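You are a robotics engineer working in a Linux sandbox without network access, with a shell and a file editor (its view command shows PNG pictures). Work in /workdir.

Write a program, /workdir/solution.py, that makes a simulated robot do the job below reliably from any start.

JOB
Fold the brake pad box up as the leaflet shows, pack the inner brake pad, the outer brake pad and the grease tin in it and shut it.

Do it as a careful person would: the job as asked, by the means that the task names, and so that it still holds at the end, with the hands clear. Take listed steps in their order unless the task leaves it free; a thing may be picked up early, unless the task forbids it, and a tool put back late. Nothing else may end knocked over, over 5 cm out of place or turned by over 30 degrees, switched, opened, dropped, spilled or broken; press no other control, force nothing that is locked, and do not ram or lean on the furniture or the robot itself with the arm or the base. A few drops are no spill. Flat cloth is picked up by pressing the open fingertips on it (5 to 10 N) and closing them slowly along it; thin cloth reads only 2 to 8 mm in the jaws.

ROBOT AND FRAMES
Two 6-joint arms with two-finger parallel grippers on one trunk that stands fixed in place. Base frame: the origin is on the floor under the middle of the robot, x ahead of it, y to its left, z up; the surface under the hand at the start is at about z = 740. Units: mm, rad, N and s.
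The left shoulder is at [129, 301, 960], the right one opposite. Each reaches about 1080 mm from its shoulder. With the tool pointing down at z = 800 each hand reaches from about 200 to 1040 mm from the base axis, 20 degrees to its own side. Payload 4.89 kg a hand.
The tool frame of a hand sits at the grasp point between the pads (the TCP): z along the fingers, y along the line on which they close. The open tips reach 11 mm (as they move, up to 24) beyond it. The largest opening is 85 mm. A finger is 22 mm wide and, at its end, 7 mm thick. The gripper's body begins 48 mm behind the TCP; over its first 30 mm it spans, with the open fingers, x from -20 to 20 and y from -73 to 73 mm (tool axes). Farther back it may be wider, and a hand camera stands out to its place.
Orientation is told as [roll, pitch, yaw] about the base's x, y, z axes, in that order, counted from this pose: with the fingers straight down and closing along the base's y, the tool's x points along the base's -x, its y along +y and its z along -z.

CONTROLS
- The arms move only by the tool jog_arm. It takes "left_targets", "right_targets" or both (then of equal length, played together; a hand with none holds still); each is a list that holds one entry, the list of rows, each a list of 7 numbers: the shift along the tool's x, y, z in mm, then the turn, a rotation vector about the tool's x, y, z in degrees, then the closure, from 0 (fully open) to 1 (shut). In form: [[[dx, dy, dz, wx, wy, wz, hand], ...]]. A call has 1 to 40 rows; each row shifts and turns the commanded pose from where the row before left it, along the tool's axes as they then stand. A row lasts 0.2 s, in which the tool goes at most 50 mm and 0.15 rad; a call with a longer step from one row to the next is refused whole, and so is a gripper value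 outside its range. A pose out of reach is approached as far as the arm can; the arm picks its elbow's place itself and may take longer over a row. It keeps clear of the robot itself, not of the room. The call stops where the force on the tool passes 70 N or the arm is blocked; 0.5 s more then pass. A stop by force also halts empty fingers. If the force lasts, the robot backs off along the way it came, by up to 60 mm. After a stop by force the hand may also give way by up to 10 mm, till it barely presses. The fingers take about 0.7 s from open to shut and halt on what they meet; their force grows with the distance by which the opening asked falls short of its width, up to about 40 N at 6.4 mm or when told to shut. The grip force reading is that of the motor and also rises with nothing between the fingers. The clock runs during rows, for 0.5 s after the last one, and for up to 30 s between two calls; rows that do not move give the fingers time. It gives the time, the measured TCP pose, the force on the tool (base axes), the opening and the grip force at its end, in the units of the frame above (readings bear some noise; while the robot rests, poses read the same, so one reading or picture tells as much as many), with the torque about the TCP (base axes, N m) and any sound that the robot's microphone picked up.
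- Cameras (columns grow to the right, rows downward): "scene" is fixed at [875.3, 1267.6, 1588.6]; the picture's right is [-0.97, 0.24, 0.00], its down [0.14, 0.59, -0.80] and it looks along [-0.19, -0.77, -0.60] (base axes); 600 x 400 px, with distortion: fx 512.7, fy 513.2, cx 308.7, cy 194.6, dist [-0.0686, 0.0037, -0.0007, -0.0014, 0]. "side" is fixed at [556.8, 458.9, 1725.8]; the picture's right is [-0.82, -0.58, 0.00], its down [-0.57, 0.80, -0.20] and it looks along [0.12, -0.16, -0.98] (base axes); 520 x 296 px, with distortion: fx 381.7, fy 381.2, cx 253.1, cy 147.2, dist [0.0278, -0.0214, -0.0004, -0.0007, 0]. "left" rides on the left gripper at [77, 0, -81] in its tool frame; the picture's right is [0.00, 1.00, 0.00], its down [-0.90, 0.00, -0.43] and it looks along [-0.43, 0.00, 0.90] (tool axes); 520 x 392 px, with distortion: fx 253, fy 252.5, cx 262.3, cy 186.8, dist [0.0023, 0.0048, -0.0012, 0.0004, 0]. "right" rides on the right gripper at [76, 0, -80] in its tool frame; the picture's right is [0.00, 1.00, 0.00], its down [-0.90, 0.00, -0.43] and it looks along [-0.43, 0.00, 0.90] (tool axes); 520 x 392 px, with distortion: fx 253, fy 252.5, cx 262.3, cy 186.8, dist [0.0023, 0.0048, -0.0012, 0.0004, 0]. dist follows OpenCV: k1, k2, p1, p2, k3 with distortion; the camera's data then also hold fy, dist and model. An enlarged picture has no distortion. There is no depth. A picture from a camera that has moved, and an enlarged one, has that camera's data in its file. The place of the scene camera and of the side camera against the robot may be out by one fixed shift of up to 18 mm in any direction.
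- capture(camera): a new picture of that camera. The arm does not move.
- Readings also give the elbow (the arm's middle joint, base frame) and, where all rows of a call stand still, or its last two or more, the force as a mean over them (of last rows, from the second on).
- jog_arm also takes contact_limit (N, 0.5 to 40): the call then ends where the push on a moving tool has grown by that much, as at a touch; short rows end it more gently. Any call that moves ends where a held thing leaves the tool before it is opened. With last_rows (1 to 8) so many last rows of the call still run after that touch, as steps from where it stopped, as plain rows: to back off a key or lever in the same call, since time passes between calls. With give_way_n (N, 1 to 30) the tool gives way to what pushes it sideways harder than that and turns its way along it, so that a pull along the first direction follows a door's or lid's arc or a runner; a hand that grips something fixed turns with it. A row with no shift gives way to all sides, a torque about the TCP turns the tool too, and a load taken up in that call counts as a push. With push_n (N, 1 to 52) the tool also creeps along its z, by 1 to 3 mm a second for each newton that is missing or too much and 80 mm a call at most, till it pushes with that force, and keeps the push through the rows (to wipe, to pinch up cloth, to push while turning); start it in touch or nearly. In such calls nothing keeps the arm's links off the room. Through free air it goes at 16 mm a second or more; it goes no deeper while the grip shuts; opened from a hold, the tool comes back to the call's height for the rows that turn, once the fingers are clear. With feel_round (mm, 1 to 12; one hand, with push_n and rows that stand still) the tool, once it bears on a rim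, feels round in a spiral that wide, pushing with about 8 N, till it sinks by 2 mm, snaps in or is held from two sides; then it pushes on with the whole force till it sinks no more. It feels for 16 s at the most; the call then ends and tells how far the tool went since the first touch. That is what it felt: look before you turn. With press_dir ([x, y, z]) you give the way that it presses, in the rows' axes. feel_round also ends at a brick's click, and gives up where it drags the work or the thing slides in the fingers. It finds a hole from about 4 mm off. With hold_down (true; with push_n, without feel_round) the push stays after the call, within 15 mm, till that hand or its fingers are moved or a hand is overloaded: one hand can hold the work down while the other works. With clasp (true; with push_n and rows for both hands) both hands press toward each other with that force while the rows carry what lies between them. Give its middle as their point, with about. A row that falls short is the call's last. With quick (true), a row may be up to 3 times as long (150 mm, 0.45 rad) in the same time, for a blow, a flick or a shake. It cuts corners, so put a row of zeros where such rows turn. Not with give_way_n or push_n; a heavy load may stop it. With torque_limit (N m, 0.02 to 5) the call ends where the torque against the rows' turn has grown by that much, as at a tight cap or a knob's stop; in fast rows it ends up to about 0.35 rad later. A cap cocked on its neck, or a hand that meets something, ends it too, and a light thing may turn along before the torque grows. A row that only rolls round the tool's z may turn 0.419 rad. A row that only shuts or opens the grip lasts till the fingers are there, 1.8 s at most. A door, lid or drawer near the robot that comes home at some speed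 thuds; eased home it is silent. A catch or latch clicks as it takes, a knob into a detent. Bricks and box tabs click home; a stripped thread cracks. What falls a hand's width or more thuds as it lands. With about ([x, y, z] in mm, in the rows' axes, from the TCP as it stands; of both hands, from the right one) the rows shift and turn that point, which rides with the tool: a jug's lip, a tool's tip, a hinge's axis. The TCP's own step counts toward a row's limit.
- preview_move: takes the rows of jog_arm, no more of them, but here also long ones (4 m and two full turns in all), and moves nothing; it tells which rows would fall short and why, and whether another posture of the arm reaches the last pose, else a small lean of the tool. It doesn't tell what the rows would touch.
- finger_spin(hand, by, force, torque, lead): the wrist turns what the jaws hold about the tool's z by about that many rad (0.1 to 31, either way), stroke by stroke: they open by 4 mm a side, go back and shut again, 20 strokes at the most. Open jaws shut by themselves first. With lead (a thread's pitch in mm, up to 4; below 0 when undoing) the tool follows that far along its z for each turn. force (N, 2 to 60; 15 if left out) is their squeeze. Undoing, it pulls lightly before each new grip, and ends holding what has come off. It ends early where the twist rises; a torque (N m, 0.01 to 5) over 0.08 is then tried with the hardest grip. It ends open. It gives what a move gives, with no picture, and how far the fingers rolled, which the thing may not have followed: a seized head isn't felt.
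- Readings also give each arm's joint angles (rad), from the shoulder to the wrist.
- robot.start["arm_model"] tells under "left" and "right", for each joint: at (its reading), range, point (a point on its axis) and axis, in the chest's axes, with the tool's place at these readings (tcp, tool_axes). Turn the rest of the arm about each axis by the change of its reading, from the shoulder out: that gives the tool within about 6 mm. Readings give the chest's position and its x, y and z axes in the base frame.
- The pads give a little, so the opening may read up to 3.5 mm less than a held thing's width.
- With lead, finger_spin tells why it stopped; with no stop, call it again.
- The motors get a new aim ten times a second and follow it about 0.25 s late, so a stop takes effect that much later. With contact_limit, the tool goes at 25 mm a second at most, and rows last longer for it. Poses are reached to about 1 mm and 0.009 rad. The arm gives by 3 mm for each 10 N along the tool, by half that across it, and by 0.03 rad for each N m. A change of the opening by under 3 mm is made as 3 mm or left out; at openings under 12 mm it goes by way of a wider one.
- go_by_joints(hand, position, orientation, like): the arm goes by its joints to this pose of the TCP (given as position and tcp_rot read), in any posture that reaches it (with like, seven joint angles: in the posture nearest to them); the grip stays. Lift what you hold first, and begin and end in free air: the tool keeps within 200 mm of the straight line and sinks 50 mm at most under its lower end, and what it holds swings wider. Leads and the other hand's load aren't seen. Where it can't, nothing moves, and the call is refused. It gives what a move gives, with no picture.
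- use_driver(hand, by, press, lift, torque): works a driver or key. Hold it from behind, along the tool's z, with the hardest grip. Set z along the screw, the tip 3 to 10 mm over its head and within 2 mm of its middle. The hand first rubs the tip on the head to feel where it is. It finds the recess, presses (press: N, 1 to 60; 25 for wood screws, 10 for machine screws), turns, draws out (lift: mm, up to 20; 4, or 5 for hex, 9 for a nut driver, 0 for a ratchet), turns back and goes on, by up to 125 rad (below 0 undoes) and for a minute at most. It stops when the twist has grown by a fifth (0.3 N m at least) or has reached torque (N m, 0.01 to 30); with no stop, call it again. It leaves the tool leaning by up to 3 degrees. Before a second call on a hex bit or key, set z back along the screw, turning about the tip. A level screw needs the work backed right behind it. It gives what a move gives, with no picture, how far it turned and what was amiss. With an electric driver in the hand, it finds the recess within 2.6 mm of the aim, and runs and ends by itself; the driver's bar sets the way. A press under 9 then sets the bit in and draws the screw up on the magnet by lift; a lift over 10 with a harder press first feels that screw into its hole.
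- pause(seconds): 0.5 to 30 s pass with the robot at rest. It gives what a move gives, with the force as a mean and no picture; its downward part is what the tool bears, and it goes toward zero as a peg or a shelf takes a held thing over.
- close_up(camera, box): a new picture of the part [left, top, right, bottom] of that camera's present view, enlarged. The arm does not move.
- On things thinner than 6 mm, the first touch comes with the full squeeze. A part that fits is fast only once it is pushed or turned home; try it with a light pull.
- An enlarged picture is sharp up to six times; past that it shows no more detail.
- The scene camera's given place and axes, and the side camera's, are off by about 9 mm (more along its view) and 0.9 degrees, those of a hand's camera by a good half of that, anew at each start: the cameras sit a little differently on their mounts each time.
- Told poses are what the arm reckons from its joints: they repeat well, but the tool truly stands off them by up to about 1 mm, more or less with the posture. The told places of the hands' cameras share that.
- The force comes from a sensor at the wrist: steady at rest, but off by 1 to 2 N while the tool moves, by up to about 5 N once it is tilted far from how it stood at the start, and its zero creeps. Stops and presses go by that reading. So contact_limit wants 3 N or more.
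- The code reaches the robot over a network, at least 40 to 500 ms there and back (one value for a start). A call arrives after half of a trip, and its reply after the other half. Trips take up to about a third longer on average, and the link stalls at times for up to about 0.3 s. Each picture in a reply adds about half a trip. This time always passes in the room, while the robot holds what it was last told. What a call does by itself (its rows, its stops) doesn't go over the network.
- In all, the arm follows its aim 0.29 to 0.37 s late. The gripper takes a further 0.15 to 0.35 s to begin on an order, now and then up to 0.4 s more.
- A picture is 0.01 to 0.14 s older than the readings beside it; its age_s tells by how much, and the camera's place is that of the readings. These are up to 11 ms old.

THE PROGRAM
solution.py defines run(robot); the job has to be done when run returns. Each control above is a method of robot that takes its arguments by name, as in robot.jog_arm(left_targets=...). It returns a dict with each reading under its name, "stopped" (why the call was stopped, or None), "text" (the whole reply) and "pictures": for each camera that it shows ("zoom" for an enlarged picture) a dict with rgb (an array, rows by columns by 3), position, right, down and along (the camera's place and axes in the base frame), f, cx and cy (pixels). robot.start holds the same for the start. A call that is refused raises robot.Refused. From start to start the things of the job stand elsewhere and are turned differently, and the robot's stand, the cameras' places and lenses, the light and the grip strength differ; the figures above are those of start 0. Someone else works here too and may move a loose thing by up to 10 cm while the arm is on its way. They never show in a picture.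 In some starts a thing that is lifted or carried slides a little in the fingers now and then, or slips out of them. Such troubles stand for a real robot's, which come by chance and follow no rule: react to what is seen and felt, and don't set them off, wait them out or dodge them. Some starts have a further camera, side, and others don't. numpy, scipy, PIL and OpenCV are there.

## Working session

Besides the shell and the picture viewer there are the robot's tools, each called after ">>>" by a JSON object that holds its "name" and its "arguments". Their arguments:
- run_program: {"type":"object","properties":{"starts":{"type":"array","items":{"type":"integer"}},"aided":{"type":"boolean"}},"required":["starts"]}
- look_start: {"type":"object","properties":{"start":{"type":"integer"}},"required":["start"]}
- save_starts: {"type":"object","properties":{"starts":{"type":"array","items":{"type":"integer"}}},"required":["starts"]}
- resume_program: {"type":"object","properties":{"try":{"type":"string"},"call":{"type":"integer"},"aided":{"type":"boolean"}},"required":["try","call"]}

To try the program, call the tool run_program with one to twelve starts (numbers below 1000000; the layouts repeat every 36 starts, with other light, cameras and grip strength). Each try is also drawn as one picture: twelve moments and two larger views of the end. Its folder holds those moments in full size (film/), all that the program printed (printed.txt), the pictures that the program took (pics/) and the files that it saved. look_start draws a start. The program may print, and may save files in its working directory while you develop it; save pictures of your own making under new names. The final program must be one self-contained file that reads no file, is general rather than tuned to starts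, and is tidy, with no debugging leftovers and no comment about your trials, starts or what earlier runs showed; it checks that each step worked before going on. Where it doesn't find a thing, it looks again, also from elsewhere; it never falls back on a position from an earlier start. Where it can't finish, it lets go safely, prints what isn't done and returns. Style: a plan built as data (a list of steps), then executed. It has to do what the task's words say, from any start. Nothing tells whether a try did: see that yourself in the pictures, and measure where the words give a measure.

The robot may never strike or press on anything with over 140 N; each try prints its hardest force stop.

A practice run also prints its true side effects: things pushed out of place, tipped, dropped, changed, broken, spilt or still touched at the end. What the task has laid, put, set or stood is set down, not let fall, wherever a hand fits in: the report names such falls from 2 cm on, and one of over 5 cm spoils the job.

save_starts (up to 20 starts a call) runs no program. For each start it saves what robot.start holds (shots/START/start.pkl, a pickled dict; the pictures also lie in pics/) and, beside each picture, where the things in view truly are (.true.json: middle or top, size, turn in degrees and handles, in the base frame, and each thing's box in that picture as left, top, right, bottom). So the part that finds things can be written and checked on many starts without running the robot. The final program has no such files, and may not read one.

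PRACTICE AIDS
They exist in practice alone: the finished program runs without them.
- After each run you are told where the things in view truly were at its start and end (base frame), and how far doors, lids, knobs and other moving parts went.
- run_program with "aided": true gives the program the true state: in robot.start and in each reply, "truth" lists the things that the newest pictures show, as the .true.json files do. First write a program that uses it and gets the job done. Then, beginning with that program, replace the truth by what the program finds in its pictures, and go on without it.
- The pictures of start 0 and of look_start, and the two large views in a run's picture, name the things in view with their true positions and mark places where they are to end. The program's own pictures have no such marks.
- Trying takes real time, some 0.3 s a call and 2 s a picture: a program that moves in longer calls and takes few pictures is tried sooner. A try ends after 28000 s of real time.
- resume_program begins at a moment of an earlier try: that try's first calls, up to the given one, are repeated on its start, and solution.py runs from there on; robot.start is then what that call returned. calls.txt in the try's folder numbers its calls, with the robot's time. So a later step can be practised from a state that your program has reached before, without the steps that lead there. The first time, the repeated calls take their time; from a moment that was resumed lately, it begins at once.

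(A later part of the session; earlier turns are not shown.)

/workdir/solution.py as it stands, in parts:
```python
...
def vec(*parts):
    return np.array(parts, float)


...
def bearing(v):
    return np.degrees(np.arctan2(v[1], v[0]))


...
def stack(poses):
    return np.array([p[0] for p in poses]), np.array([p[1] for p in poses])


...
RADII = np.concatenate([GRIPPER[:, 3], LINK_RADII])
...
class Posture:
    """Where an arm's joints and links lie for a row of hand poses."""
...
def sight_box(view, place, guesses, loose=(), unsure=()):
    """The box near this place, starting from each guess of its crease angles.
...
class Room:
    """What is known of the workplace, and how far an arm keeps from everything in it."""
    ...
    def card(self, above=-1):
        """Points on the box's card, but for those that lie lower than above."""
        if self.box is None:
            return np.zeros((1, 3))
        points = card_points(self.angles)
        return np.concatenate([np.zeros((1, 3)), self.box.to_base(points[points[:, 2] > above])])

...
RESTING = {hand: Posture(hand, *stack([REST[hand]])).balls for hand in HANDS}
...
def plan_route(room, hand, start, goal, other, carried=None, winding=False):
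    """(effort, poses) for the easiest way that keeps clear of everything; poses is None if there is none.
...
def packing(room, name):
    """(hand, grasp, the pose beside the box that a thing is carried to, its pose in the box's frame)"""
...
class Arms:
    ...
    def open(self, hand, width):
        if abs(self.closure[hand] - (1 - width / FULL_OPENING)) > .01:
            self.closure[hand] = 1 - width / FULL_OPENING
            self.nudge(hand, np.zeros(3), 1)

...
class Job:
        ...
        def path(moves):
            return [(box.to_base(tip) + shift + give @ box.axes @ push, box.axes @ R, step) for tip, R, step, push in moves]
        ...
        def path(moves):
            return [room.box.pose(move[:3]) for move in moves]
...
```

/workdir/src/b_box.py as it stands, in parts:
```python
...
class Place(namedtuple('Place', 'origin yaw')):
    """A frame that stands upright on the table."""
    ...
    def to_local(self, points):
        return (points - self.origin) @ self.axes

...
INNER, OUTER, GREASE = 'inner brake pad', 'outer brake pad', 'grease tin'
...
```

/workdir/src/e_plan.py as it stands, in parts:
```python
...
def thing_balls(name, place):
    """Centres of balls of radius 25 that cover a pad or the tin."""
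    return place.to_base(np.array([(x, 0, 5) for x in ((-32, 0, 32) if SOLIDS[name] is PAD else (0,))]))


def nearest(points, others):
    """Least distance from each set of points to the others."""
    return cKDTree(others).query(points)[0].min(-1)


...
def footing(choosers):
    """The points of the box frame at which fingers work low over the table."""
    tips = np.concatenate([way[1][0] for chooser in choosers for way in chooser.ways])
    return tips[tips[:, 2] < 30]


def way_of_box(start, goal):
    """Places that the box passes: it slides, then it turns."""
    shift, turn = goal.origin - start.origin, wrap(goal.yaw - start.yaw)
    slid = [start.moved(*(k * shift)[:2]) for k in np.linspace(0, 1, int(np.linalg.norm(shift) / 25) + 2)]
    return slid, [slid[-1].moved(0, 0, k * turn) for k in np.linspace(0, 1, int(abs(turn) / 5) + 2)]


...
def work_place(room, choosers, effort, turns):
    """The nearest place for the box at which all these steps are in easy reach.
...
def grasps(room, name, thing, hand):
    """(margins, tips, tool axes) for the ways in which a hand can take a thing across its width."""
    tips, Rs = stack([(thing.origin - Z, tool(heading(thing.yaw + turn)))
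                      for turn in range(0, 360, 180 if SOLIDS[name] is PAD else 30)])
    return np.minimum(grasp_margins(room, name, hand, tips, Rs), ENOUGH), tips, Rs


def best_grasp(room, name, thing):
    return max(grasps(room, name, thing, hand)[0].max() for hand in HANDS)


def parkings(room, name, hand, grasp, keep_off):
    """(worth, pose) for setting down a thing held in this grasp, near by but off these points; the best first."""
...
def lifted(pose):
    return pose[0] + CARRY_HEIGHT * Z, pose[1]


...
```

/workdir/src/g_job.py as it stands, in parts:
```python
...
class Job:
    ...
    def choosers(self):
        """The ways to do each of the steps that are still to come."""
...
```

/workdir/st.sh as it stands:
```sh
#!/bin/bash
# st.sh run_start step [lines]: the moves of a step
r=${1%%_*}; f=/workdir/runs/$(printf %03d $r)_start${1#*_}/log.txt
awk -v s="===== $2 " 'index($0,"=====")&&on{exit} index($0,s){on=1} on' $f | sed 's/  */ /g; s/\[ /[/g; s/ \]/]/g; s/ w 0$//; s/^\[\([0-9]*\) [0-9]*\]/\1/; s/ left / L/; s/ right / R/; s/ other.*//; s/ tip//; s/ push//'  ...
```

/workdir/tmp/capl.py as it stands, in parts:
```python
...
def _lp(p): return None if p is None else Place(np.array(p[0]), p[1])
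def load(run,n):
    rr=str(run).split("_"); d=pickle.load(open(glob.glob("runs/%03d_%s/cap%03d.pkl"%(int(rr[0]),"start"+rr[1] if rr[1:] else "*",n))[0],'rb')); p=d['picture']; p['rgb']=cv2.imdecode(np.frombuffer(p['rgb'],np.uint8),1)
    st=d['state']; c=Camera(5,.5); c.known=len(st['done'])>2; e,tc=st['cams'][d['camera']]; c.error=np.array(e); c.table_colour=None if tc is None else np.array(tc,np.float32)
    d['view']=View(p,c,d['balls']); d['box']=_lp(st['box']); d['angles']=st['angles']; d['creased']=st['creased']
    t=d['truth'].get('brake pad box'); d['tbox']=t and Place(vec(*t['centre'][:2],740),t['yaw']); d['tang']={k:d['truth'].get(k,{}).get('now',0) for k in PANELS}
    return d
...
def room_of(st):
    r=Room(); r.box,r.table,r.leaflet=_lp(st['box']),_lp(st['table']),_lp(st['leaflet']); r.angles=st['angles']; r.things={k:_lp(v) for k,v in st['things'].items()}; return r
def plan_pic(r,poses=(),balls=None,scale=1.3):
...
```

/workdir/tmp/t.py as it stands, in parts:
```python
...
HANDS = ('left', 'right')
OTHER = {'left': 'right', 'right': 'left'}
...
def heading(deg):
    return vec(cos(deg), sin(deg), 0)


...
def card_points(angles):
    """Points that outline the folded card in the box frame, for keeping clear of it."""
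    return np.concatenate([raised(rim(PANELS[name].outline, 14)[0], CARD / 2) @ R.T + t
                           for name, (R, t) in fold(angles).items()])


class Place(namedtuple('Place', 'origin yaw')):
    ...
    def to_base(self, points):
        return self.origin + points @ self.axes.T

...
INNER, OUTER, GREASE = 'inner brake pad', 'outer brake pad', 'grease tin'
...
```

```bash
cd /workdir; cat tmp/capl.py; cat > tmp/r1.py <<'E'
import sys,pickle; sys.path.insert(0,'/workdir')
from solution import *
import solution as S
d=pickle.load(open('runs/102_start140/cap434.pkl','rb')); st=d['state']
room=Room(); room.box,room.table,room.leaflet=S._lp(st['box']),S._lp(st['table']),S._lp(st['leaflet']); room.angles=st['angles']; room.things={k:S._lp(v) for k,v in st['things'].items()}
room.things[OUTER]=Place(vec(609.8,-81.3,740),110.)
hand,grasp,door,berth=packing(room,OUTER); print(hand,grasp[0],bearing(grasp[1][:,0]))
eff,poses=plan_route(room,hand,d['poses']['left'],(grasp[0]+45*Z,grasp[1]),RESTING['right'][0])
tips,Rs=stack([d['poses']['left']]+poses); P=Posture(hand,tips,Rs); card=room.card(6)
print(eff,len(poses),room.angles)
for i in range(len(tips)):
    g=np.linalg.norm(P.balls[i][:,None]-card,axis=-1).min(1)-RADII
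    print(tips[i],room.box.to_local(tips[i]),round(bearing(Rs[i][:,0])),'gap',g.min().round(1),g.argmin())
E
python tmp/r1.py; sed -n 1,115p src/b_box.py | grep -n "def card_points" -A14
```

```text
import pickle,sys,glob,time
np.set_printoptions(suppress=True,precision=1,linewidth=200)
def _lp(p): return None if p is None else Place(np.array(p[0]), p[1])
def load(run,n):
    rr=str(run).split("_"); d=pickle.load(open(glob.glob("runs/%03d_%s/cap%03d.pkl"%(int(rr[0]),"start"+rr[1] if rr[1:] else "*",n))[0],'rb')); p=d['picture']; p['rgb']=cv2.imdecode(np.frombuffer(p['rgb'],np.uint8),1)
    st=d['state']; c=Camera(5,.5); c.known=len(st['done'])>2; e,tc=st['cams'][d['camera']]; c.error=np.array(e); c.table_colour=None if tc is None else np.array(tc,np.float32)
    d['view']=View(p,c,d['balls']); d['box']=_lp(st['box']); d['angles']=st['angles']; d['creased']=st['creased']
    t=d['truth'].get('brake pad box'); d['tbox']=t and Place(vec(*t['centre'][:2],740),t['yaw']); d['tang']={k:d['truth'].get(k,{}).get('now',0) for k in PANELS}
    return d
def overlay(v,place,angles,scale=1):
    im=cv2.resize(v.picture['rgb'][...,::-1].copy(),None,fx=scale,fy=scale,interpolation=cv2.INTER_CUBIC)
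    if place is not None:
      for s in placed(BOX,place,angles):
        cv2.polylines(im,[np.round(((v.project(s[len(s)//2:])+.5)*scale-.5)*8).astype('i4')],True,(0,0,255),1,cv2.LINE_AA,3)
    return im
def classes(v):
    im=np.zeros(v.seen.shape+(3,),'u1'); e=v.evidence(BOX); im[e>0]=(0,160,255); im[e<0]=(200,80,0); im[v.seen==0]=(0,90,0); return im
def sheet(ims,cols,name='tmp/a.png'):
    h,w=max(i.shape[0] for i in ims),max(i.shape[1] for i in ims); ims=[np.pad(i,((0,h-i.shape[0]),(0,w-i.shape[1]),(0,0))) for i in ims]
    ims+= [ims[0]*0]*(-len(ims)%cols); cv2.imwrite(name,np.vstack([np.hstack(ims[i:i+cols]) for i in range(0,len(ims),cols)]))
def room_of(st):
    r=Room(); r.box,r.table,r.leaflet=_lp(st['box']),_lp(st['table']),_lp(st['leaflet']); r.angles=st['angles']; r.things={k:_lp(v) for k,v in st['things'].items()}; return r
def plan_pic(r,poses=(),balls=None,scale=1.3):
    n=int(1170/scale); im=np.full((n,n,3),255,'u1'); px=lambda P:np.stack([(P[...,0]-150)/scale,n-(P[...,1]+500)/scale],-1).round().astype('i4')
    cv2.polylines(im,[px(r.table.to_base(raised(TABLE_HALF*np.array([(-1,-1),(1,-1),(1,1),(-1,1)]),0))),px(r.leaflet.to_base(LEAFLET_CORNERS[[0,2,5,3]]))],True,(255,0,0))
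    for p in px(r.card()): cv2.circle(im,tuple(map(int,p)),1,(0,100,200))
    for p in px(r.loose()): cv2.circle(im,tuple(map(int,p)),int(23/scale),0)
    for t,R in poses:
        cv2.circle(im,tuple(map(int,px(t))),3,(0,0,255)); cv2.line(im,tuple(map(int,px(t))),tuple(map(int,px(t+77*R[:,0]))),(0,160,0))
    return im
left [609.8 -81.3 739. ] 110.0
15.705773717845677 15 {'floor': 0.0, 'front wall': 89.17870827484295, 'wall top': 90.0, 'inner wall': 90.0, 'back wall': 28.10975205112664, 'lid': 20.0, 'flap': 52.795894278078585, 'left side': 91.34396255243452, 'left front ear': 86.68420669968265, 'left back ear': 87.0, 'left wing': 94.57421032756818, 'right side': 94.23030751943915, 'right front ear': 87.08054155716161, 'right back ear': 87.35123389117678, 'right wing': 95.20363720555952}
[ 379.2  450.4 1078.9] [319.7 172.4 338.9] -180 gap 257.6 34
[ 392.7  419.4 1054.3] [286.  169.  314.3] 174 gap 264.6 0
[ 406.2  388.4 1029.8] [252.3 165.7 289.8] 168 gap 223.7 0
[ 419.7  357.3 1005.2] [218.7 162.3 265.2] 163 gap 183.2 0
[433.2 326.3 980.6] [185.  158.9 240.6] 157 gap 143.4 0
[446.7 295.2 956. ] [151.3 155.5 216. ] 151 gap 105.0 0
[460.2 264.2 931.5] [117.6 152.2 191.5] 145 gap 70.0 0
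[476.8 225.8 915.1] [ 76.  148.1 175.1] 141 gap 46.1 0
[493.4 187.4 898.7] [ 34.4 143.9 158.7] 137 gap 42.2 0
[510.  149.  882.3] [ -7.2 139.8 142.3] 133 gap 40.6 3
[526.7 110.6 865.9] [-48.9 135.7 125.9] 129 gap 31.4 0
[543.3  72.3 849.5] [-90.5 131.6 109.5] 126 gap 7.3 0
[559.9  33.9 833.2] [-132.1  127.5   93.2] 122 gap 36.5 0
[576.5  -4.5 816.8] [-173.8  123.4   76.8] 118 gap 54.7 10
[593.2 -42.9 800.4] [-215.4  119.2   60.4] 114 gap 58.6 10
[609.8 -81.3 784. ] [-257.   115.1   44. ] 110 gap 83.2 10
69:def card_points(angles):
70-    """Points that outline the folded card in the box frame, for keeping clear of it."""
71-    return np.concatenate([raised(rim(PANELS[name].outline, 14)[0], CARD / 2) @ R.T + t
72-                           for name, (R, t) in fold(angles).items()])
73-
74-
75-class Place(namedtuple('Place', 'origin yaw')):
76-    """A frame that stands upright on the table."""
77-
78-    @property
79-    def axes(self):
80-        c, s = cos(self.yaw), sin(self.yaw)
81-        return np.array([[c, -s, 0], [s, c, 0], [0, 0, 1]])
82-
83-    def to_base(self, points):
```

```bash
cd /workdir; cat > tmp/r2.py <<'E'
import sys,resource; sys.path.insert(0,'/workdir')
from solution import *
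exec(open('tmp/capl.py').read())
d=load('102_60',487); t=time.time()
f=sight_box(d['view'],d['box'],[d['angles']],d['creased'],())
print(f.share,f.place,time.time()-t,resource.getrusage(resource.RUSAGE_SELF).ru_maxrss/1e3)
E
python tmp/r2.py; ls -la --time-style=full-iso runs/102_start60/{cap48*,log.txt,calls.txt,printed.txt,film.png} runs/102_start{58,61}/{log.txt,state00.pkl} runs/102_start60/state00.pkl; ./st.sh 102_176 1 60 | cut -c1-200
```

```text
-rw-r--r-- 1 agent agent   47431 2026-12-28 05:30:58.271820244 +0000 runs/102_start58/log.txt
-rw-r--r-- 1 agent agent    1121 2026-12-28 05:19:44.125665440 +0000 runs/102_start58/state00.pkl
-rw-r--r-- 1 agent agent    9644 1970-01-01 00:00:00.000000000 +0000 runs/102_start60/calls.txt
-rw-r--r-- 1 agent agent  226926 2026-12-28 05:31:31.962591755 +0000 runs/102_start60/cap480.pkl
-rw-r--r-- 1 agent agent  191255 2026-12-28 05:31:38.348130172 +0000 runs/102_start60/cap487.pkl
-rw-r--r-- 1 agent agent 1391301 1970-01-01 00:00:00.000000000 +0000 runs/102_start60/film.png
-rw-r--r-- 1 agent agent   50392 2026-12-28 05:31:37.815821912 +0000 runs/102_start60/log.txt
-rw-r--r-- 1 agent agent       0 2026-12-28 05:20:04.323792662 +0000 runs/102_start60/printed.txt
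-rw-r--r-- 1 agent agent    1121 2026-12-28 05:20:06.545233716 +0000 runs/102_start60/state00.pkl
-rw-r--r-- 1 agent agent   52779 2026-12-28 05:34:42.716449382 +0000 runs/102_start61/log.txt
-rw-r--r-- 1 agent agent    1121 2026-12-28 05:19:44.248674288 +0000 runs/102_start61/state00.pkl
4 ===== 1 slide the blank within reach
4 work_place Place(origin=array([613.6, 174.7, 740.]), yaw=np.float64(112.89071781515217)) cpu 5.3
6 L12 [-264.9 -18.8 111.4] aim [-264.1 -18.9 111.] [-0.8 0.6 0.]
7 sight_thing [879.6 278.7 740.] 109.0 score 0.83 from [881.6 278.7 740.] 110.0
8 label ('outer brake pad', np.float32(0.66690135))
8 sight_thing [983.6 367.7 740.] 153.0 score 0.75 from [980.6 368.7 740.] 160.0
9 label ('inner brake pad', np.float32(0.5580109))
9 thing inner brake pad [983.6 367.7 740.] 153.0 err [2.6 5.7] 0.0
9 work_place Place(origin=array([613.6, 174.7, 740.]), yaw=np.float64(112.89071781515217)) cpu 5.2
10 L2 [-263.8 -19.4 111.2] aim [-264.5 -19.8 111.] [-1.4 0.1 -0.2]
11 sight_thing [879.6 278.7 740.] 110.0 score 0.83 from [879.6 278.7 740.] 110.0
12 label ('outer brake pad', np.float32(0.6750725))
12 thing outer brake pad [879.6 278.7 740.] 110.0 err [-1.4 -0.3] 0.0
13 L10 [-251.3 12. 43.8] aim [-250.9 12.6 44.] [-0.5 0.5 -1.]
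14 L1 [-251.4 11.8 43.9] aim [-250.9 12.6 44.] [-0.5 0.5 -0.8]
15 L3 [-250.8 12.5 44.] aim [-250.9 12.6 44.] [-0.2 1. -1.]
16 L6 [-250.6 12.9 -0.9] aim [-250.9 12.6 -1.] [0.1 -1. 1.2]
17 L1 [-250.7 12.8 -0.6] aim [-250.9 12.6 -1.] [-0.1 -0.9 1.1]
18 L4 [-250.8 12.9 28.8] aim [-250.9 12.6 29.] [-0.4 -1.1 3.7]
19 L6 [-268.3 -28.9 29.] aim [-268.4 -28.9 29.] [-0.1 -1.2 3.5]
20 L3 [-268.2 -29. 28.9] aim [-268.4 -28.9 29.] [-0.2 -0.7 3.5]
23 L1 [-268.2 -29.4 -0.4] aim [-268.6 -29.6 -0.5] [0.2 -0.3 -3.3]
24 L6 [-267.9 -28.8 69.3] aim [-268.6 -29.6 69.5] [0.2 0.2 -2.1]
24 work_place Place(origin=array([613.6, 174.7, 740.]), yaw=np.float64(112.89071781515217)) cpu 4.8
25 L8 [-233.1 252. 98.9] aim [-233.4 251.7 98.4] [1.3 0.7 -3.3]
26 sight_thing [692.6 258.7 740.] 0.0 score 0.77 from [692.6 260.7 740.] 0.0
26 thing grease tin [692.6 258.7 740.] 0.0 err [0.6 1.7] 81.0
27 L2 [-197. 192.4 43.9] aim [-196.6 192.6 44.] [0.7 -0.2 -2.9]
28 L1 [-196.7 192.4 43.4] aim [-196.6 192.6 44.] [-0.3 -0.2 -3.2]
29 L3 [-196.7 192.6 44.5] aim [-196.6 192.6 44.] [0.4 -0.1 -3.1]
30 L6 [-197. 192.5 -0.8] aim [-196.6 192.6 -1.] [-0.9 0.7 -0.4]
31 L1 [-197. 192.5 -0.5] aim [-196.6 192.6 -1.] [-1.1 0.5 -0.6]
32 L4 [-197.2 192.4 28.9] aim [-196.6 192.6 29.] [-0.3 0.2 1.1]
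33 TROUBLE stopped in row 5 (left hand): the held thing Lthe tool; the comman ['clear_away', 'set_down', 'travel', 'follow', 'play']
33 why ['stopped in row 5 (left hand): the held thing Lthe tool; the commanded pose is now the measured one'] gap [397.]
33 Lat [647.6 69.7 768.5] local [-353.2 307.6 28.5] z [-0.0, 0.0, -1.0] roll [100.] slack [358.] [-0.7 -1.2 1.]
33 Rat [379.8 -369.8 1080.] local [-653.9 725.2 340.] z [-0.0, -0.0, -1.0] roll [-16.] slack [26.] [0.4 0.3 1.5]
34 L6 [-352.9 307.7 85.2] aim [-353.2 307.6 85.] [-0.5 0.3 0.9]
36 see share 0.99 moved 5.6 box [799.1 515.3] 112.9 err [-0.1 -1.1] -0.1 | 
36 work_place Place(origin=array([599.1, 175.3, 740.]), yaw=np.float64(112.90203731038095)) cpu 5.0
37 L12 [-412.7 297.6 97.9] aim [-411.9 298.3 98.4] [-0.4 0.3 -0.5]
44 sight_thing [676.6 189.7 740.] 0.0 score 0.73 from [674.6 188.7 740.] 0.0
44 thing grease tin [676.6 189.7 740.] 0.0 err [-0.4 -2.3] 73.0
44 work_place Place(origin=array([599.1, 175.3, 740.]), yaw=np.float64(112.90203731038095)) cpu 4.5
45 L2 [-276.6 181.4 99.2] aim [-276.7 181.9 98.1] [-0.5 -0.3 -0.5]
46 sight_thing [676.6 189.7 740.] 0.0 score 0.74 from [676.6 189.7 740.] 0.0
46 thing grease tin [676.6 189.7 740.] 0.0 err [-0.4 -2.3] 73.0
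47 L18 [-252.1 240.1 43.6] aim [-252.3 239.6 44.] [0.6 0.6 0.2]
48 L1 [-251.9 240.2 43.4] aim [-252.3 239.6 44.] [0.6 0.7 0.3]
49 L3 [-252.7 239.2 43.4] aim [-252.3 239.6 44.] [0. 0.6 0.3]
50 L6 [-252.8 239.1 -0.7] aim [-252.3 239.6 -1.] [-0.5 -0.6 -0.3]
51 L1 [-252.8 239. -0.5] aim [-252.3 239.6 -1.] [-0.5 -0.9 -2.8]
52 L4 [-252.8 239.2 29.2] aim [-252.3 239.6 29.] [-0.8 -0.4 1.1]
53 L6 [-464.4 395.2 29.6] aim [-463.8 394.1 29.] [-0.2 -0.5 1.3]
54 L3 [-463.5 393. 29.] aim [-463.8 394.1 29.] [-0.8 -0.9 0.5]
57 L1 [-463.7 392.9 -0.2] aim [-463.8 392.9 -0.2] [-0.1 0.4 -0.9]
58 L6 [-463.5 393.4 69.7] aim [-463.8 392.9 69.8] [-0.1 0.5 0.3]
58 work_place Place(origin=array([599.1, 175.3, 740.]), yaw=np.float64(112.90203731038095)) cpu 4.4
59 L12 [-238.1 -56.9 97.9] aim [-239.3 -58.9 98.4] [0.5 1.4 -0.5]
60 sight_thing [980.6 363.7 740.] 152.0 score 0.84 from [980.6 364.7 740.] 150.0bash: 15581 Killed                     python tmp/r2.py
```

View /workdir/runs/102_start176/film.png

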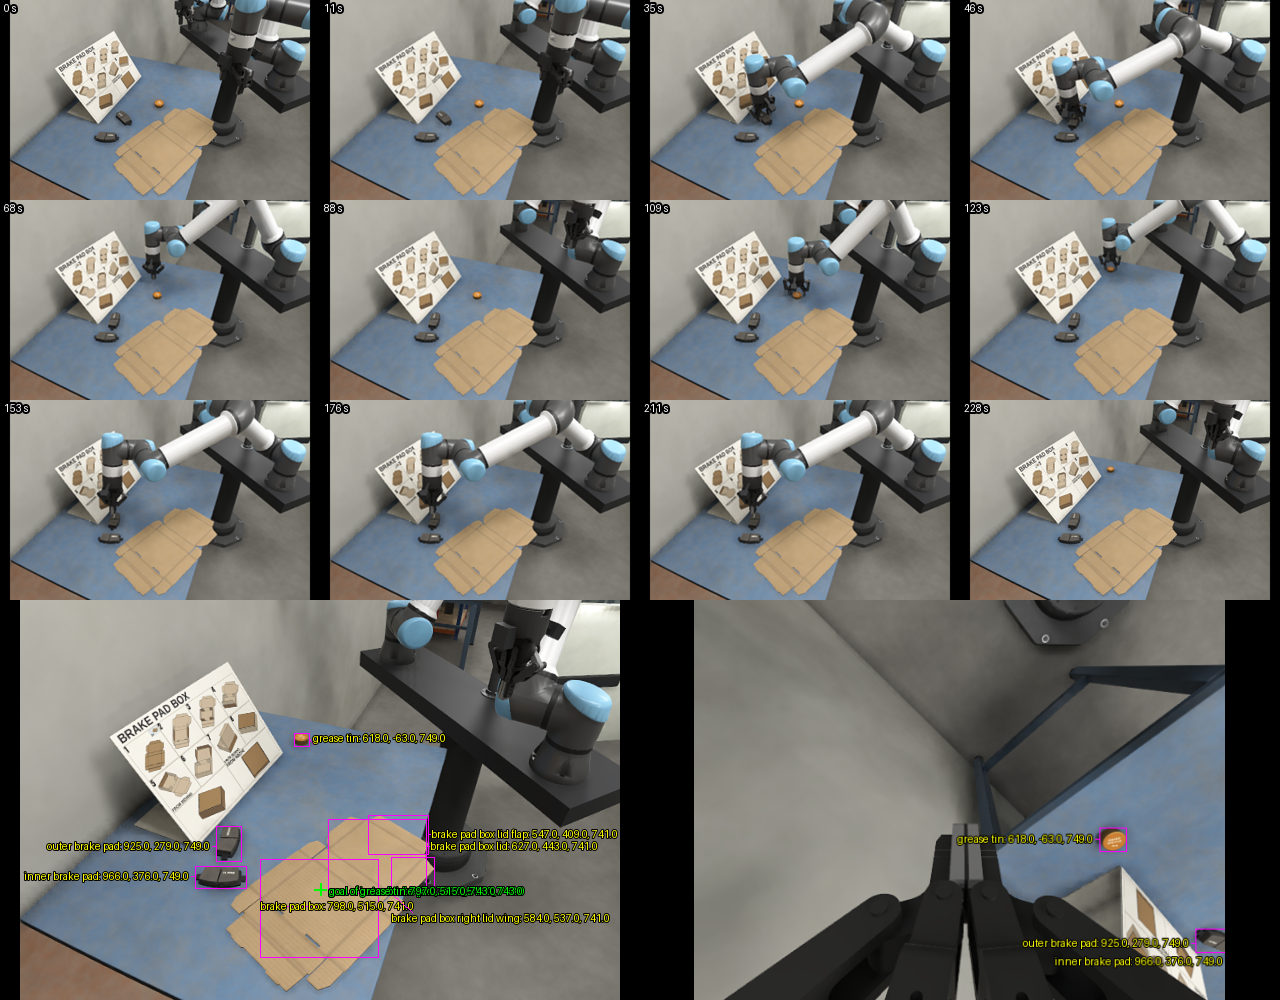

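```bash
cd /workdir; cat src/c_see.py | sed -n 1,205p; sed -n 40,68p src/b_box.py
```

```text
# ---------------------------------------------------------------- pictures

def sample(image, uv):
    """Image values at pixel places of any shape; 0 off the picture."""
    flat = uv.reshape(-1, 2).astype(np.float32)
    rows = np.resize(flat, (len(flat) // 1024 + 1, 1024, 2))
    values = cv2.remap(image.astype(np.float32, copy=False), rows, None, cv2.INTER_LINEAR)
    return values.ravel()[:len(flat)].reshape(uv.shape[:-1])


class Camera:
    """What is learnt about one camera: how it sits on its mount (shift, turn), and its table colour."""

    def __init__(self, shift, turn):
        self.error, self.spread = np.zeros(6), np.repeat([shift, turn], 3)
        self.table_colour, self.known = None, False


class View:
    """A picture with its camera. warmth is 0 on the table, about 0.4 on greys and 0.75 on card."""

    def __init__(self, picture, camera, arms):
        self.picture, self.camera = picture, camera
        self.told_axes = np.column_stack([picture['right'], picture['down'], picture['along']])
        self.seen = np.ones(picture['rgb'].shape[:2], np.float32)
        for balls in arms:
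            self.hide(balls)
        log = np.log(cv2.GaussianBlur(picture['rgb'].astype(np.float32) + 4, (0, 0), .7))
        cool = cv2.blur(log[..., 0] - log[..., 2], (5, 5))
        shown = (self.seen > 0) & (log[..., 1] > np.percentile(log[..., 1], 75) - 1)
        colour = np.median(log[shown & (cool < np.percentile(cool[shown], 4) + .17)], 0)
        if camera.table_colour is None or colour[0] - colour[2] < camera.table_colour[0] - camera.table_colour[2] + .12:
            camera.table_colour = colour
        log -= camera.table_colour
        self.warmth = log[..., 0] - log[..., 2]
        self.green = log[..., 1] - (log[..., 0] + log[..., 2]) / 2
        self.light = log.mean(2)
        self.table = (self.warmth < .22) & (self.light > -1.3)

    @property
    def position(self):
        return self.picture['position'] + self.told_axes @ self.camera.error[:3]

    def local(self, points):
        return (points - self.position) @ (self.told_axes @ spin(self.camera.error[3:]))

    def hide(self, balls):
        for ball, local, radius in zip(balls, self.local(balls), RADII):
            if local[2] > max(60, radius + 20) and np.hypot(*local[:2]) < 1.5 * local[2]:
                size = self.picture['f'] * (radius + 4) * np.linalg.norm(local) / local[2] ** 2
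                cv2.circle(self.seen, tuple(int(u) for u in self.project(ball)), int(size), 0, -1)

    def project(self, points):
        """Pixel places of points; those behind or far beside the camera land off the picture."""
        p, local = self.picture, self.local(points)
        depth = np.maximum(local[..., 2], 1e-3)
        x, y = np.clip(local[..., 0] / depth, -4, 4), np.clip(local[..., 1] / depth, -4, 4)
        k1, k2, p1, p2, k3 = p['dist'] if p.get('dist') is not None else np.zeros(5)
        r2 = np.minimum(x * x + y * y, 2)
        gain = 1 + r2 * (k1 + r2 * (k2 + r2 * k3))
        x, y = x * gain + 2 * p1 * x * y + p2 * (r2 + 2 * x * x), y * gain + p1 * (r2 + 2 * y * y) + 2 * p2 * x * y
        return np.stack([p['f'] * x + p['cx'], p.get('fy', p['f']) * y + p['cy']], -1)

    def mask(self, slabs, grow=0):
        """The pixels that convex slabs cover, each given by its corners."""
        mask = np.zeros(self.seen.shape, np.uint8)
        for corners in slabs:
            cv2.fillConvexPoly(mask, cv2.convexHull(np.round(self.project(corners) * 8).astype(np.int32)), 1, shift=3)
        return cv2.dilate(mask, np.ones((2 * grow + 1,) * 2, np.uint8)) if grow else mask

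    def evidence(self, solid):
        """+1 where the picture has the solid's colour, -1 on what it may lie on, else 0."""
        card = (self.warmth > .57) & (self.warmth < .95) & (self.light > -1.4)
        if solid is BOX:
            return (card * 1. - self.table) * self.seen
        if solid is PAD:
            like = (self.warmth > .2) & (self.warmth < .57) & (self.light < -.15)
        else:
            like = (self.warmth > .9) | (self.warmth > .4) & (self.light > .25) & (self.green < .035)
        return np.where(like, 1., -1. * (card | self.table)) * self.seen

    def shadows(self, slabs, place):
        """The outlines that slabs cover on the level of a place, in its frame."""
        rays = [corners - self.position for corners in slabs]
        feet = [self.position + ray * (place.origin[2] - self.position[2]) / ray[:, 2:] for ray in rays]
        return [cv2.convexHull(place.to_local(points)[:, :2].astype(np.float32))[:, 0] for points in feet]


def match_shape(layers, outlines, height, middle, half, cell, yaws, count=1, ring=30):
    """The places near middle where flat outlines best cover evidence, as (place, score up to 1).

    layers are pairs of a view and an image that is +1 on the thing and -1 around it.
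    """
    n = round((max(np.linalg.norm(outline, axis=1).max() for outline in outlines) + ring) / cell) + 1
    steps = cell * np.arange(-(half // cell) - n, half // cell + n + 1)
    grid = middle + raised(np.stack(np.meshgrid(steps, steps), -1), 0)
    found = np.clip(sum(sample(image, view.project(grid + height * Z)) for view, image in layers), -1, 1)
    brush = cv2.getStructuringElement(cv2.MORPH_ELLIPSE, (2 * round(ring / cell) + 1,) * 2)
    scores = []
    for yaw in yaws:
        shape = np.zeros((2 * n + 1,) * 2, np.uint8)
        for outline in outlines:
            corners = Place(np.zeros(3), yaw).to_base(raised(outline, 0))[:, :2] / cell + n
            cv2.fillPoly(shape, [np.round(corners * 16).astype(np.int32)], 1, shift=4)
        around = cv2.dilate(shape, brush) - shape
        template = (shape / shape.sum() - around / around.sum()).astype(np.float32) / 2
        scores.append(cv2.matchTemplate(found, template, cv2.TM_CCORR))
    which, best, matches = np.argmax(scores, 0), np.max(scores, 0), []
    for _ in range(count):
        _, score, _, (col, row) = cv2.minMaxLoc(best)
        matches.append((Place(grid[row + n, col + n], float(yaws[which[row, col]])), score))
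        cv2.circle(best, (col, row), round(42 / cell), -1, -1)
    return matches


def outline_edges(view, place, angles, reach):
    """Where the box's outline against the table lies in the view, up to reach pixels off.

    Gives which rim points were found, on which face, with their normals and pixel places,
    and how many should have been found.
    """
    uv = view.project(np.concatenate(placed(RIMS, place, angles)))
    along = uv[:, 2] - uv[:, 0]
    normal = along[:, ::-1] * (1, -1) / (np.linalg.norm(along, axis=1, keepdims=True) + 1e-9)
    index, normal = np.tile(np.arange(len(uv)), 2), np.concatenate([normal, -normal])
    face = np.argmax((uv[index, :2] * normal[:, None]).sum(-1), 1)
    steps = np.arange(-reach - 3, reach + 3.1, .5)
    lines = uv[index, face][:, None] + steps[:, None] * normal[:, None]
    covered = sample(view.mask(placed(BOX, place, angles)), lines)
    keep = (covered[:, (steps >= 2) & (steps <= 4)].max(1) < .5) & (sample(view.seen, lines[:, abs(steps) <= 3]).min(1) > .99)
    keep &= np.tile(np.linalg.norm(along, axis=1) > .3 * np.median(np.linalg.norm(along, axis=1)), 2)
    index, face, normal, lines = index[keep], face[keep], normal[keep], lines[keep]
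    warmth, rows = sample(view.warmth, lines), np.arange(len(lines))
    table = sample(view.table * view.seen, lines) > .5
    due = table[:, 2 * reach + 12] | (sample(view.evidence(BOX), lines[:, 2 * reach + 12]) > .5)
    due &= covered[keep, 2 * reach - 4] > .5
    drop = (warmth[:, 4:-8] - warmth[:, 8:-4]) * (warmth[:, :-12] > .55) * table[:, 12:]
    at = np.argmax(drop, 1)
    window = warmth[rows[:, None], at[:, None] + np.arange(13)]
    share = (window - window[:, -1:]) / np.maximum(window[:, :1] - window[:, -1:], .1)
    pixels = lines[rows, at] + normal * (np.clip(share, 0, 1).sum(1, keepdims=True) - .5) / 2
    found = drop[rows, at] > .14
    return index[found], face[found], normal[found], pixels[found], (due | found).sum()


Sighting = namedtuple('Sighting', 'place angles share')


def fit_outline(views, place, angles, loose=(), cameras=(), reaches=(12, 5, 3)):
    """Fit the place, the loose creases and the cameras' errors to the outline in the views."""
    sure = cameras or views[0].camera.known
    spread = np.concatenate([[60, 60, 30, .05 if sure else 4], np.full(len(loose), 4.)]
                            + [camera.spread / 2 for camera in cameras])
    x = np.concatenate([np.zeros(4 + len(loose))] + [camera.error for camera in cameras])

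    def state(x):
        for i, camera in enumerate(cameras):
            camera.error = x[4 + len(loose) + 6 * i:][:6]
        return (Place(place.origin + x[[0, 1, 3]], place.yaw + x[2]),
                {**angles, **{name: angles[name] + d for name, d in zip(loose, x[4:])}})

    def misfit(x):
        points = np.concatenate(placed(RIMS, *state(x)))
        return np.concatenate([((view.project(points[index, face]) - pixels) * normal).sum(1)
                               for view, (index, face, normal, pixels, _) in zip(views, edges)] + [x / spread])

    for reach in reaches:
        edges = [outline_edges(view, *state(x), reach) for view in views]
        x = least_squares(misfit, x, loss='soft_l1', f_scale=reach / 8, x_scale=spread, ftol=1e-4, max_nfev=15).x
    close = abs(misfit(x)[:-len(x)]) < 1.5
    return Sighting(place.moved(*x[:3]), state(x)[1], close.sum() / max(sum(edge[-1] for edge in edges), 60))


def guess_angles(view, place, expected, names):
    """Angles of these creases at which the box best covers what looks like card; unseen ones stay as expected."""
    evidence, angles, brush = view.evidence(BOX), dict(expected), np.ones((5, 5), np.uint8)
    table = cv2.erode((evidence < 0).astype(np.uint8), brush)
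    doubt = (view.picture['f'] / np.linalg.norm(view.position - place.origin)) ** 2

    def score(name, angle):
        covered = view.mask(placed(BOX, place, {**angles, name: angle}))
        return (np.sum((evidence > 0) & (cv2.dilate(covered, brush) > 0)) - np.sum((table & covered) > 0)
                - doubt * (abs(angle - expected[name]) + 60 * (angle != expected[name])))
    for name in names:
        tried = range(-60 if 'ear' in name else 0, 121, 10)
        angles[name] = max([expected[name], *tried], key=lambda angle: score(name, angle))
    return angles


def sight_box(view, place, guesses, loose=(), unsure=()):
    """The box near this place, starting from each guess of its crease angles.

    The loose creases may be a few degrees off these, the unsure ones anywhere.
    """
    def places(angles):
        yield place
        outlines = view.shadows(placed(BOX, place, angles), place)
        yield match_shape([(view, view.evidence(BOX))], outlines, 0, place.origin, 140, 4,
                          place.yaw + np.arange(-45, 46, 3))[0][0]
    best = Sighting(place, guesses[0], 0)
    for angles in guesses:
        for start in places(angles):
            rough = fit_outline([view], start, guess_angles(view, start, angles, unsure), reaches=(12, 5)).place
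SIDE_NAME = {-1: 'left ', 1: 'right '}


def rim(outline, spacing):
    """Points along a counter-clockwise outline, with its direction at each."""
    points, along = [], []
    for a, b in zip(np.array(outline, float), np.roll(outline, -1, 0)):
        n = max(1, round(np.linalg.norm(b - a) / spacing))
        points += [a + (b - a) * (i + .5) / n for i in range(n)]
        along += [unit(b - a)] * n
    return np.array(points), np.array(along)


def raised(points, z):
    points = np.asarray(points, float)
    return np.concatenate([points, np.full(points.shape[:-1] + (1,), float(z))], -1)


def fold(angles):
    """For each panel (R, t) that takes its flat points to where they are at these crease angles."""
    frames = {'floor': (np.eye(3), np.zeros(3))}
    for name, panel in PANELS.items():
        if panel.parent:
            R, t = frames[panel.parent]
            turn, hinge = spin(vec(panel.out[1], -panel.out[0], 0) * angles[name]), vec(*panel.hinge, CARD / 2)
            frames[name] = R @ turn, R @ (hinge - turn @ hinge) + t
    return frames
```

```bash
cd /workdir; cat > tmp/r2.py <<'E'
import sys,resource; sys.path.insert(0,'/workdir')
resource.setrlimit(resource.RLIMIT_AS,(2500<<20,2500<<20))
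from solution import *
exec(open('tmp/capl.py').read())
d=load('102_60',487); t=time.time()
f=sight_box(d['view'],d['box'],[d['angles']],d['creased'],())
print(f.share,f.place,time.time()-t,resource.getrusage(resource.RUSAGE_SELF).ru_maxrss/1e3)
E
python tmp/r2.py 2>&1 | tail -22; ./st.sh 102_176 1 100 | tail -32 | cut -c1-200
```

```text
                                     ~~~^^^^^^^^^
  File "/workdir/solution.py", line 471, in sight_box
    for start in places(angles):
                 ~~~~~~^^^^^^^^
  File "/workdir/solution.py", line 467, in places
    yield match_shape([(view, view.evidence(BOX))], outlines, 0, place.origin, 140, 4,
          ~~~~~~~~~~~^^^^^^^^^^^^^^^^^^^^^^^^^^^^^^^^^^^^^^^^^^^^^^^^^^^^^^^^^^^^^^^^^
                      place.yaw + np.arange(-45, 46, 3))[0][0]
                      ^^^^^^^^^^^^^^^^^^^^^^^^^^^^^^^^^^
  File "/workdir/solution.py", line 366, in match_shape
    found = np.clip(sum(sample(image, view.project(grid + height * Z)) for view, image in layers), -1, 1)
                    ~~~^^^^^^^^^^^^^^^^^^^^^^^^^^^^^^^^^^^^^^^^^^^^^^^^^^^^^^^^^^^^^^^^^^^^^^^^^^
  File "/workdir/solution.py", line 366, in <genexpr>
    found = np.clip(sum(sample(image, view.project(grid + height * Z)) for view, image in layers), -1, 1)
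                                      ~~~~~~~~~~~~^^^^^^^^^^^^^^^^^^^
  File "/workdir/solution.py", line 324, in project
    p, local = self.picture, self.local(points)
                             ~~~~~~~~~~^^^^^^^^
  File "/workdir/solution.py", line 314, in local
    return (points - self.position) @ (self.told_axes @ spin(self.camera.error[3:]))
            ~~~~~~~^~~~~~~~~~~~~~~
numpy._core._exceptions._ArrayMemoryError: Unable to allocate 862. MiB for an array with shape (6137, 6137, 3) and data type float64
67 L1 [-218. -115.5 19.4] aim [-219. -114.8 15.] [0.1 -1.7 -9.1]
68 L4 [-200.4 -107.9 19.6] aim [-199.3 -106.8 15.] [2.1 1.7 -7.8]
69 L5 [-198.3 -107. 75.2] aim [-199.3 -106.8 75.] [0.1 0.2 0.5]
70 L14 [-222.6 -46.5 98.1] aim [-222.2 -46.6 98.4] [-0.3 0.5 -0.9]
71 sight_thing [965.6 377.7 740.] 153.0 score 0.83 from [965.6 378.7 740.] 150.0
72 label ('inner brake pad', np.float32(0.59408945))
72 thing inner brake pad [965.6 377.7 740.] 153.0 err [-0.4 1.7] -1.0
72 TROUBLE no hand can carry the inner brake pad to where it should go ['carry_out', 'do', 'make_room', 'clear_away', 'clearing', 'best_carry']
74 see share 0.99 moved 0.3 box [799.3 515.2] 112.9 err [-0.3 -1.3] -0.1 | 
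74 work_place Place(origin=array([599.3, 175.2, 740.]), yaw=np.float64(112.8676089014629)) cpu 4.2
75 L10 [-223.7 -44.8 98.1] aim [-222.9 -46.2 98.4] [0.2 0.3 -1.]
76 sight_thing [965.6 377.7 740.] 155.0 score 0.83 from [965.6 377.7 740.] 150.0
77 label ('inner brake pad', np.float32(0.5878951))
77 thing inner brake pad [965.6 377.7 740.] 155.0 err [-0.4 1.7] 1.0
77 TROUBLE no hand can carry the inner brake pad to where it should go ['carry_out', 'do', 'make_room', 'clear_away', 'clearing', 'best_carry']
79 see share 0.98 moved 0.3 box [799. 515.3] 112.9 err [-0.1 -1.1] -0.1 | 
79 work_place Place(origin=array([599. , 175.3, 740.]), yaw=np.float64(112.85030796552873)) cpu 4.4
80 L10 [-223.8 -45.9 98.6] aim [-223.1 -46.5 98.4] [-0.1 0.5 -0.2]
81 sight_thing [965.6 377.7 740.] 155.0 score 0.83 from [965.6 377.7 740.] 150.0
82 label ('inner brake pad', np.float32(0.55714166))
82 thing inner brake pad [965.6 377.7 740.] 155.0 err [-0.4 1.7] 1.0
82 TROUBLE no hand can carry the inner brake pad to where it should go ['carry_out', 'do', 'make_room', 'clear_away', 'clearing', 'best_carry']
84 see share 0.99 moved 0.1 box [799.1 515.3] 112.9 err [-0.2 -1.1] -0.1 | 
84 work_place Place(origin=array([599.1, 175.3, 740.]), yaw=np.float64(112.86969609006759)) cpu 4.4
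85 L10 [-224.1 -45.4 99.] aim [-223. -46.4 98.4] [-0.8 0.3 -0.1]
86 sight_thing [965.6 377.7 740.] 155.0 score 0.83 from [965.6 377.7 740.] 150.0
87 label ('inner brake pad', np.float32(0.56837296))
87 thing inner brake pad [965.6 377.7 740.] 155.0 err [-0.4 1.7] 1.0
87 TROUBLE no hand can carry the inner brake pad to where it should go ['carry_out', 'do', 'make_room', 'clear_away', 'clearing', 'best_carry']
89 see share 0.97 moved 0.1 box [799. 515.4] 112.9 err [-0.1 -1.1] -0.1 | 
89 work_place Place(origin=array([599. , 175.4, 740.]), yaw=np.float64(112.86947904899394)) cpu 4.2
90 L10 [-223.8 -46.5 98.5] aim [-223.1 -46.4 98.4] [-0.3 1.2 -0.9]
```

```bash
cd /workdir; grep -n "def choosers" -A52 src/g_job.py; ls runs/102_start176/cap0[5-8]*; cat > tmp/r3.py <<'E'
import sys; sys.path.insert(0,'/workdir')
from solution import *
import solution as S
exec(open('tmp/capl.py').read())
d=load('102_176',79); room=room_of(d['state']); print(room.things)
class R_: start=None
j=Job.__new__(Job); j.room=room; j.done=d['state']['done']; j.packed=[]
ch=j.choosers()
E
python tmp/r3.py
```

```text
287:    def choosers(self):
288-        """The ways to do each of the steps that are still to come."""
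289-        angles, choosers = dict(self.room.angles), [Shutter()]
290-        for step in PLAN:
291-            if step.fold and step.name not in self.done:
292-                choosers.append(Chooser(step.fold, angles))
293-                angles.update(step.leaves)
294-        return choosers
295-
296-    def make_room(self):
297-        """Slide the box to where both hands reach all that is left to do, and clear the table around it."""
298-        room, choosers, slides = self.room, self.choosers(), 0
299-        for _ in range(14):
300-            goal = work_place(room, choosers, 2 + 2 * slides, [0] if self.creased else range(-45, 46, 15))
301-            slid, turned = way_of_box(room.box, goal)
302-            card = card_points(room.angles)
303-            swept = np.concatenate([place.to_base(card[card[:, 2] < 25][::2]) for place in slid + turned])
304-            fingers = goal.to_base(footing(choosers))
305-            shift, turn = np.linalg.norm(goal.origin - room.box.origin), abs(wrap(goal.yaw - room.box.yaw))
306-            in_way = [name for name, thing in room.things.items()
307-                      if nearest(thing_balls(name, thing), fingers) < 43
308-                      or nearest(thing_balls(name, thing), swept) < (35 if shift or turn else 20)]
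309-            if in_way:
310-                name = max(in_way, key=lambda name: best_grasp(room, name, room.things[name]))
311-                self.clear_away(name, np.concatenate([points + radius * heading(t) for t in range(0, 360, 60)
312-                                                      for points, radius in ((swept[::2], 25), (fingers, 34))]))
313-            elif shift or turn:
314-                self.slide_box(*((slid[:8], False) if shift > 30 or not turn else (turned, True)))
315-                slides += shift < 175
316-            else:
317-                return
318-        raise Trouble("the box doesn't get to its place")
319-
320-    def slide_box(self, places, turning):
321-        """The fingers creep on the card as they draw it, so they go farther than the box is to."""
322-        room, start, end = self.room, places[0], places[-1]
323-        beyond = start.moved(*(OVERDRAW * (end.origin - start.origin))[:2], OVERDRAW * (end.yaw - start.yaw))
324-        drawn = way_of_box(start, beyond)[turning]
325-        self.slide(box_presses(room, drawn, turning, self.packed), drawn, 30 if self.packed else 15)
326-        room.box = end
327-        self.look_at_box()
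328-
329-    def clear_away(self, name, keep_off):
330-        """Set a thing down off these points, unless it turns out to lie elsewhere."""
331-        was = self.room.things[name].origin
332-        self.look_at_thing(name)
333-        if np.linalg.norm(self.room.things[name].origin - was) < 30:
334-            self.draw_near(name)
335-            hand, grasp, pose = clearing(self.room, name, keep_off)
336-            self.pick_up(name, hand, grasp)
337-            self.set_down(hand, pose)
338-
339-    def draw_near(self, name):
runs/102_start176/cap060.pkl
runs/102_start176/cap071.pkl
runs/102_start176/cap074.pkl
runs/102_start176/cap076.pkl
runs/102_start176/cap079.pkl
runs/102_start176/cap081.pkl
runs/102_start176/cap084.pkl
runs/102_start176/cap086.pkl
runs/102_start176/cap089.pkl
{'inner brake pad': Place(origin=array([965.6, 377.7, 740. ]), yaw=155.0), 'outer brake pad': Place(origin=array([924.6, 278.7, 740. ]), yaw=65.0), 'grease tin': Place(origin=array([616.6, -65.3, 740. ]), yaw=59.99999999999999)}
```

```bash
cd /workdir; cat >> tmp/r3.py <<'E'
goal = work_place(room, ch, 2, range(-45, 46, 15)); print(goal)
slid, turned = way_of_box(room.box, goal); card = card_points(room.angles)
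swept = np.concatenate([place.to_base(card[card[:, 2] < 25][::2]) for place in slid + turned]); fingers = goal.to_base(footing(ch))
for n,t in room.things.items(): print(n,nearest(thing_balls(n,t),fingers),nearest(thing_balls(n,t),swept),best_grasp(room,n,t))
keep=np.concatenate([points + radius * heading(t) for t in range(0, 360, 60) for points, radius in ((swept[::2], 25), (fingers, 34))])
name=INNER; ps=[]
for hand in HANDS:
  for margin, tip, R in zip(*grasps(room, name, room.things[name], hand)):
    print(hand,margin,bearing(R[:,0]))
    if margin>0:
        for w,p in parkings(room,name,hand,(tip,R),keep):
            ps.append(p); print('   ',round(w),p[0],round(bearing(p[1][:,0])),plan_route(room,hand,lifted((tip,R)),lifted(p),RESTING[OTHER[hand]][0],name)[0])
im=plan_pic(room,ps); n=im.shape[0]
for P in swept: cv2.circle(im,(int((P[0]-150)/1.3),int(n-(P[1]+500)/1.3)),0,(150,150,150))
cv2.imwrite('tmp/a.png',im)
E
python tmp/r3.py
```

```text
{'inner brake pad': Place(origin=array([965.6, 377.7, 740. ]), yaw=155.0), 'outer brake pad': Place(origin=array([924.6, 278.7, 740. ]), yaw=65.0), 'grease tin': Place(origin=array([616.6, -65.3, 740. ]), yaw=59.99999999999999)}Traceback (most recent call last):
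  File "/workdir/tmp/r3.py", line 9, in <module>
    goal = work_place(room, ch, 2, range(-45, 46, 15)); print(goal)
  File "/workdir/solution.py", line 2125, in new
    t0 = _time.process_time(); out = old(*a, **k); show(out, _time.process_time() - t0, *a); return out
                                                   ~~~~^^^^^^^^^^^^^^^^^^^^^^^^^^^^^^^^^^^^
  File "/workdir/solution.py", line 2131, in <lambda>
    _logged('work_place', lambda out, dt, *a: _JOB[0].robot.log('  work_place', out, f'cpu {dt:.1f}'))
                                              ^^^^^^^^^^^^^
AttributeError: 'NoneType' object has no attribute 'robot'
```

View /workdir/tmp/a.png

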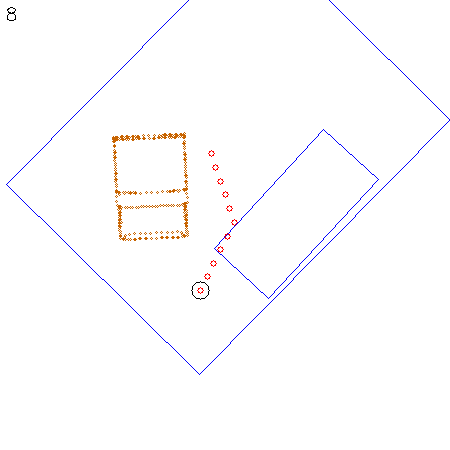

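```bash
cd /workdir; cat > tmp/clean.py <<'E'
import glob
exec(''.join(open(f).read() for f in sorted(glob.glob('/workdir/src/[a-g]_*.py'))))
exec(open('/workdir/tmp/capl.py').read())
E
sed -i '1,4d' tmp/r3.py; sed -i "1i exec(open('/workdir/tmp/clean.py').read())" tmp/r3.py; python tmp/r3.py
```

```text
{'inner brake pad': Place(origin=array([965.6, 377.7, 740. ]), yaw=155.0), 'outer brake pad': Place(origin=array([924.6, 278.7, 740. ]), yaw=65.0), 'grease tin': Place(origin=array([616.6, -65.3, 740. ]), yaw=59.99999999999999)}
Place(origin=array([599.3, 175.2, 740. ]), yaw=112.8676089014629)
inner brake pad 224.33539121322787 11.483685178048558 20.69060877552465
outer brake pad 145.17877680754142 54.79398106772403 25.0
grease tin 102.18979036111827 97.26984316288005 25.0
left 20.69060877552465 155.0
left 20.69060877552465 -24.999999999999986
right -582.037886603101 155.0
right -582.037886603101 -24.999999999999986
```

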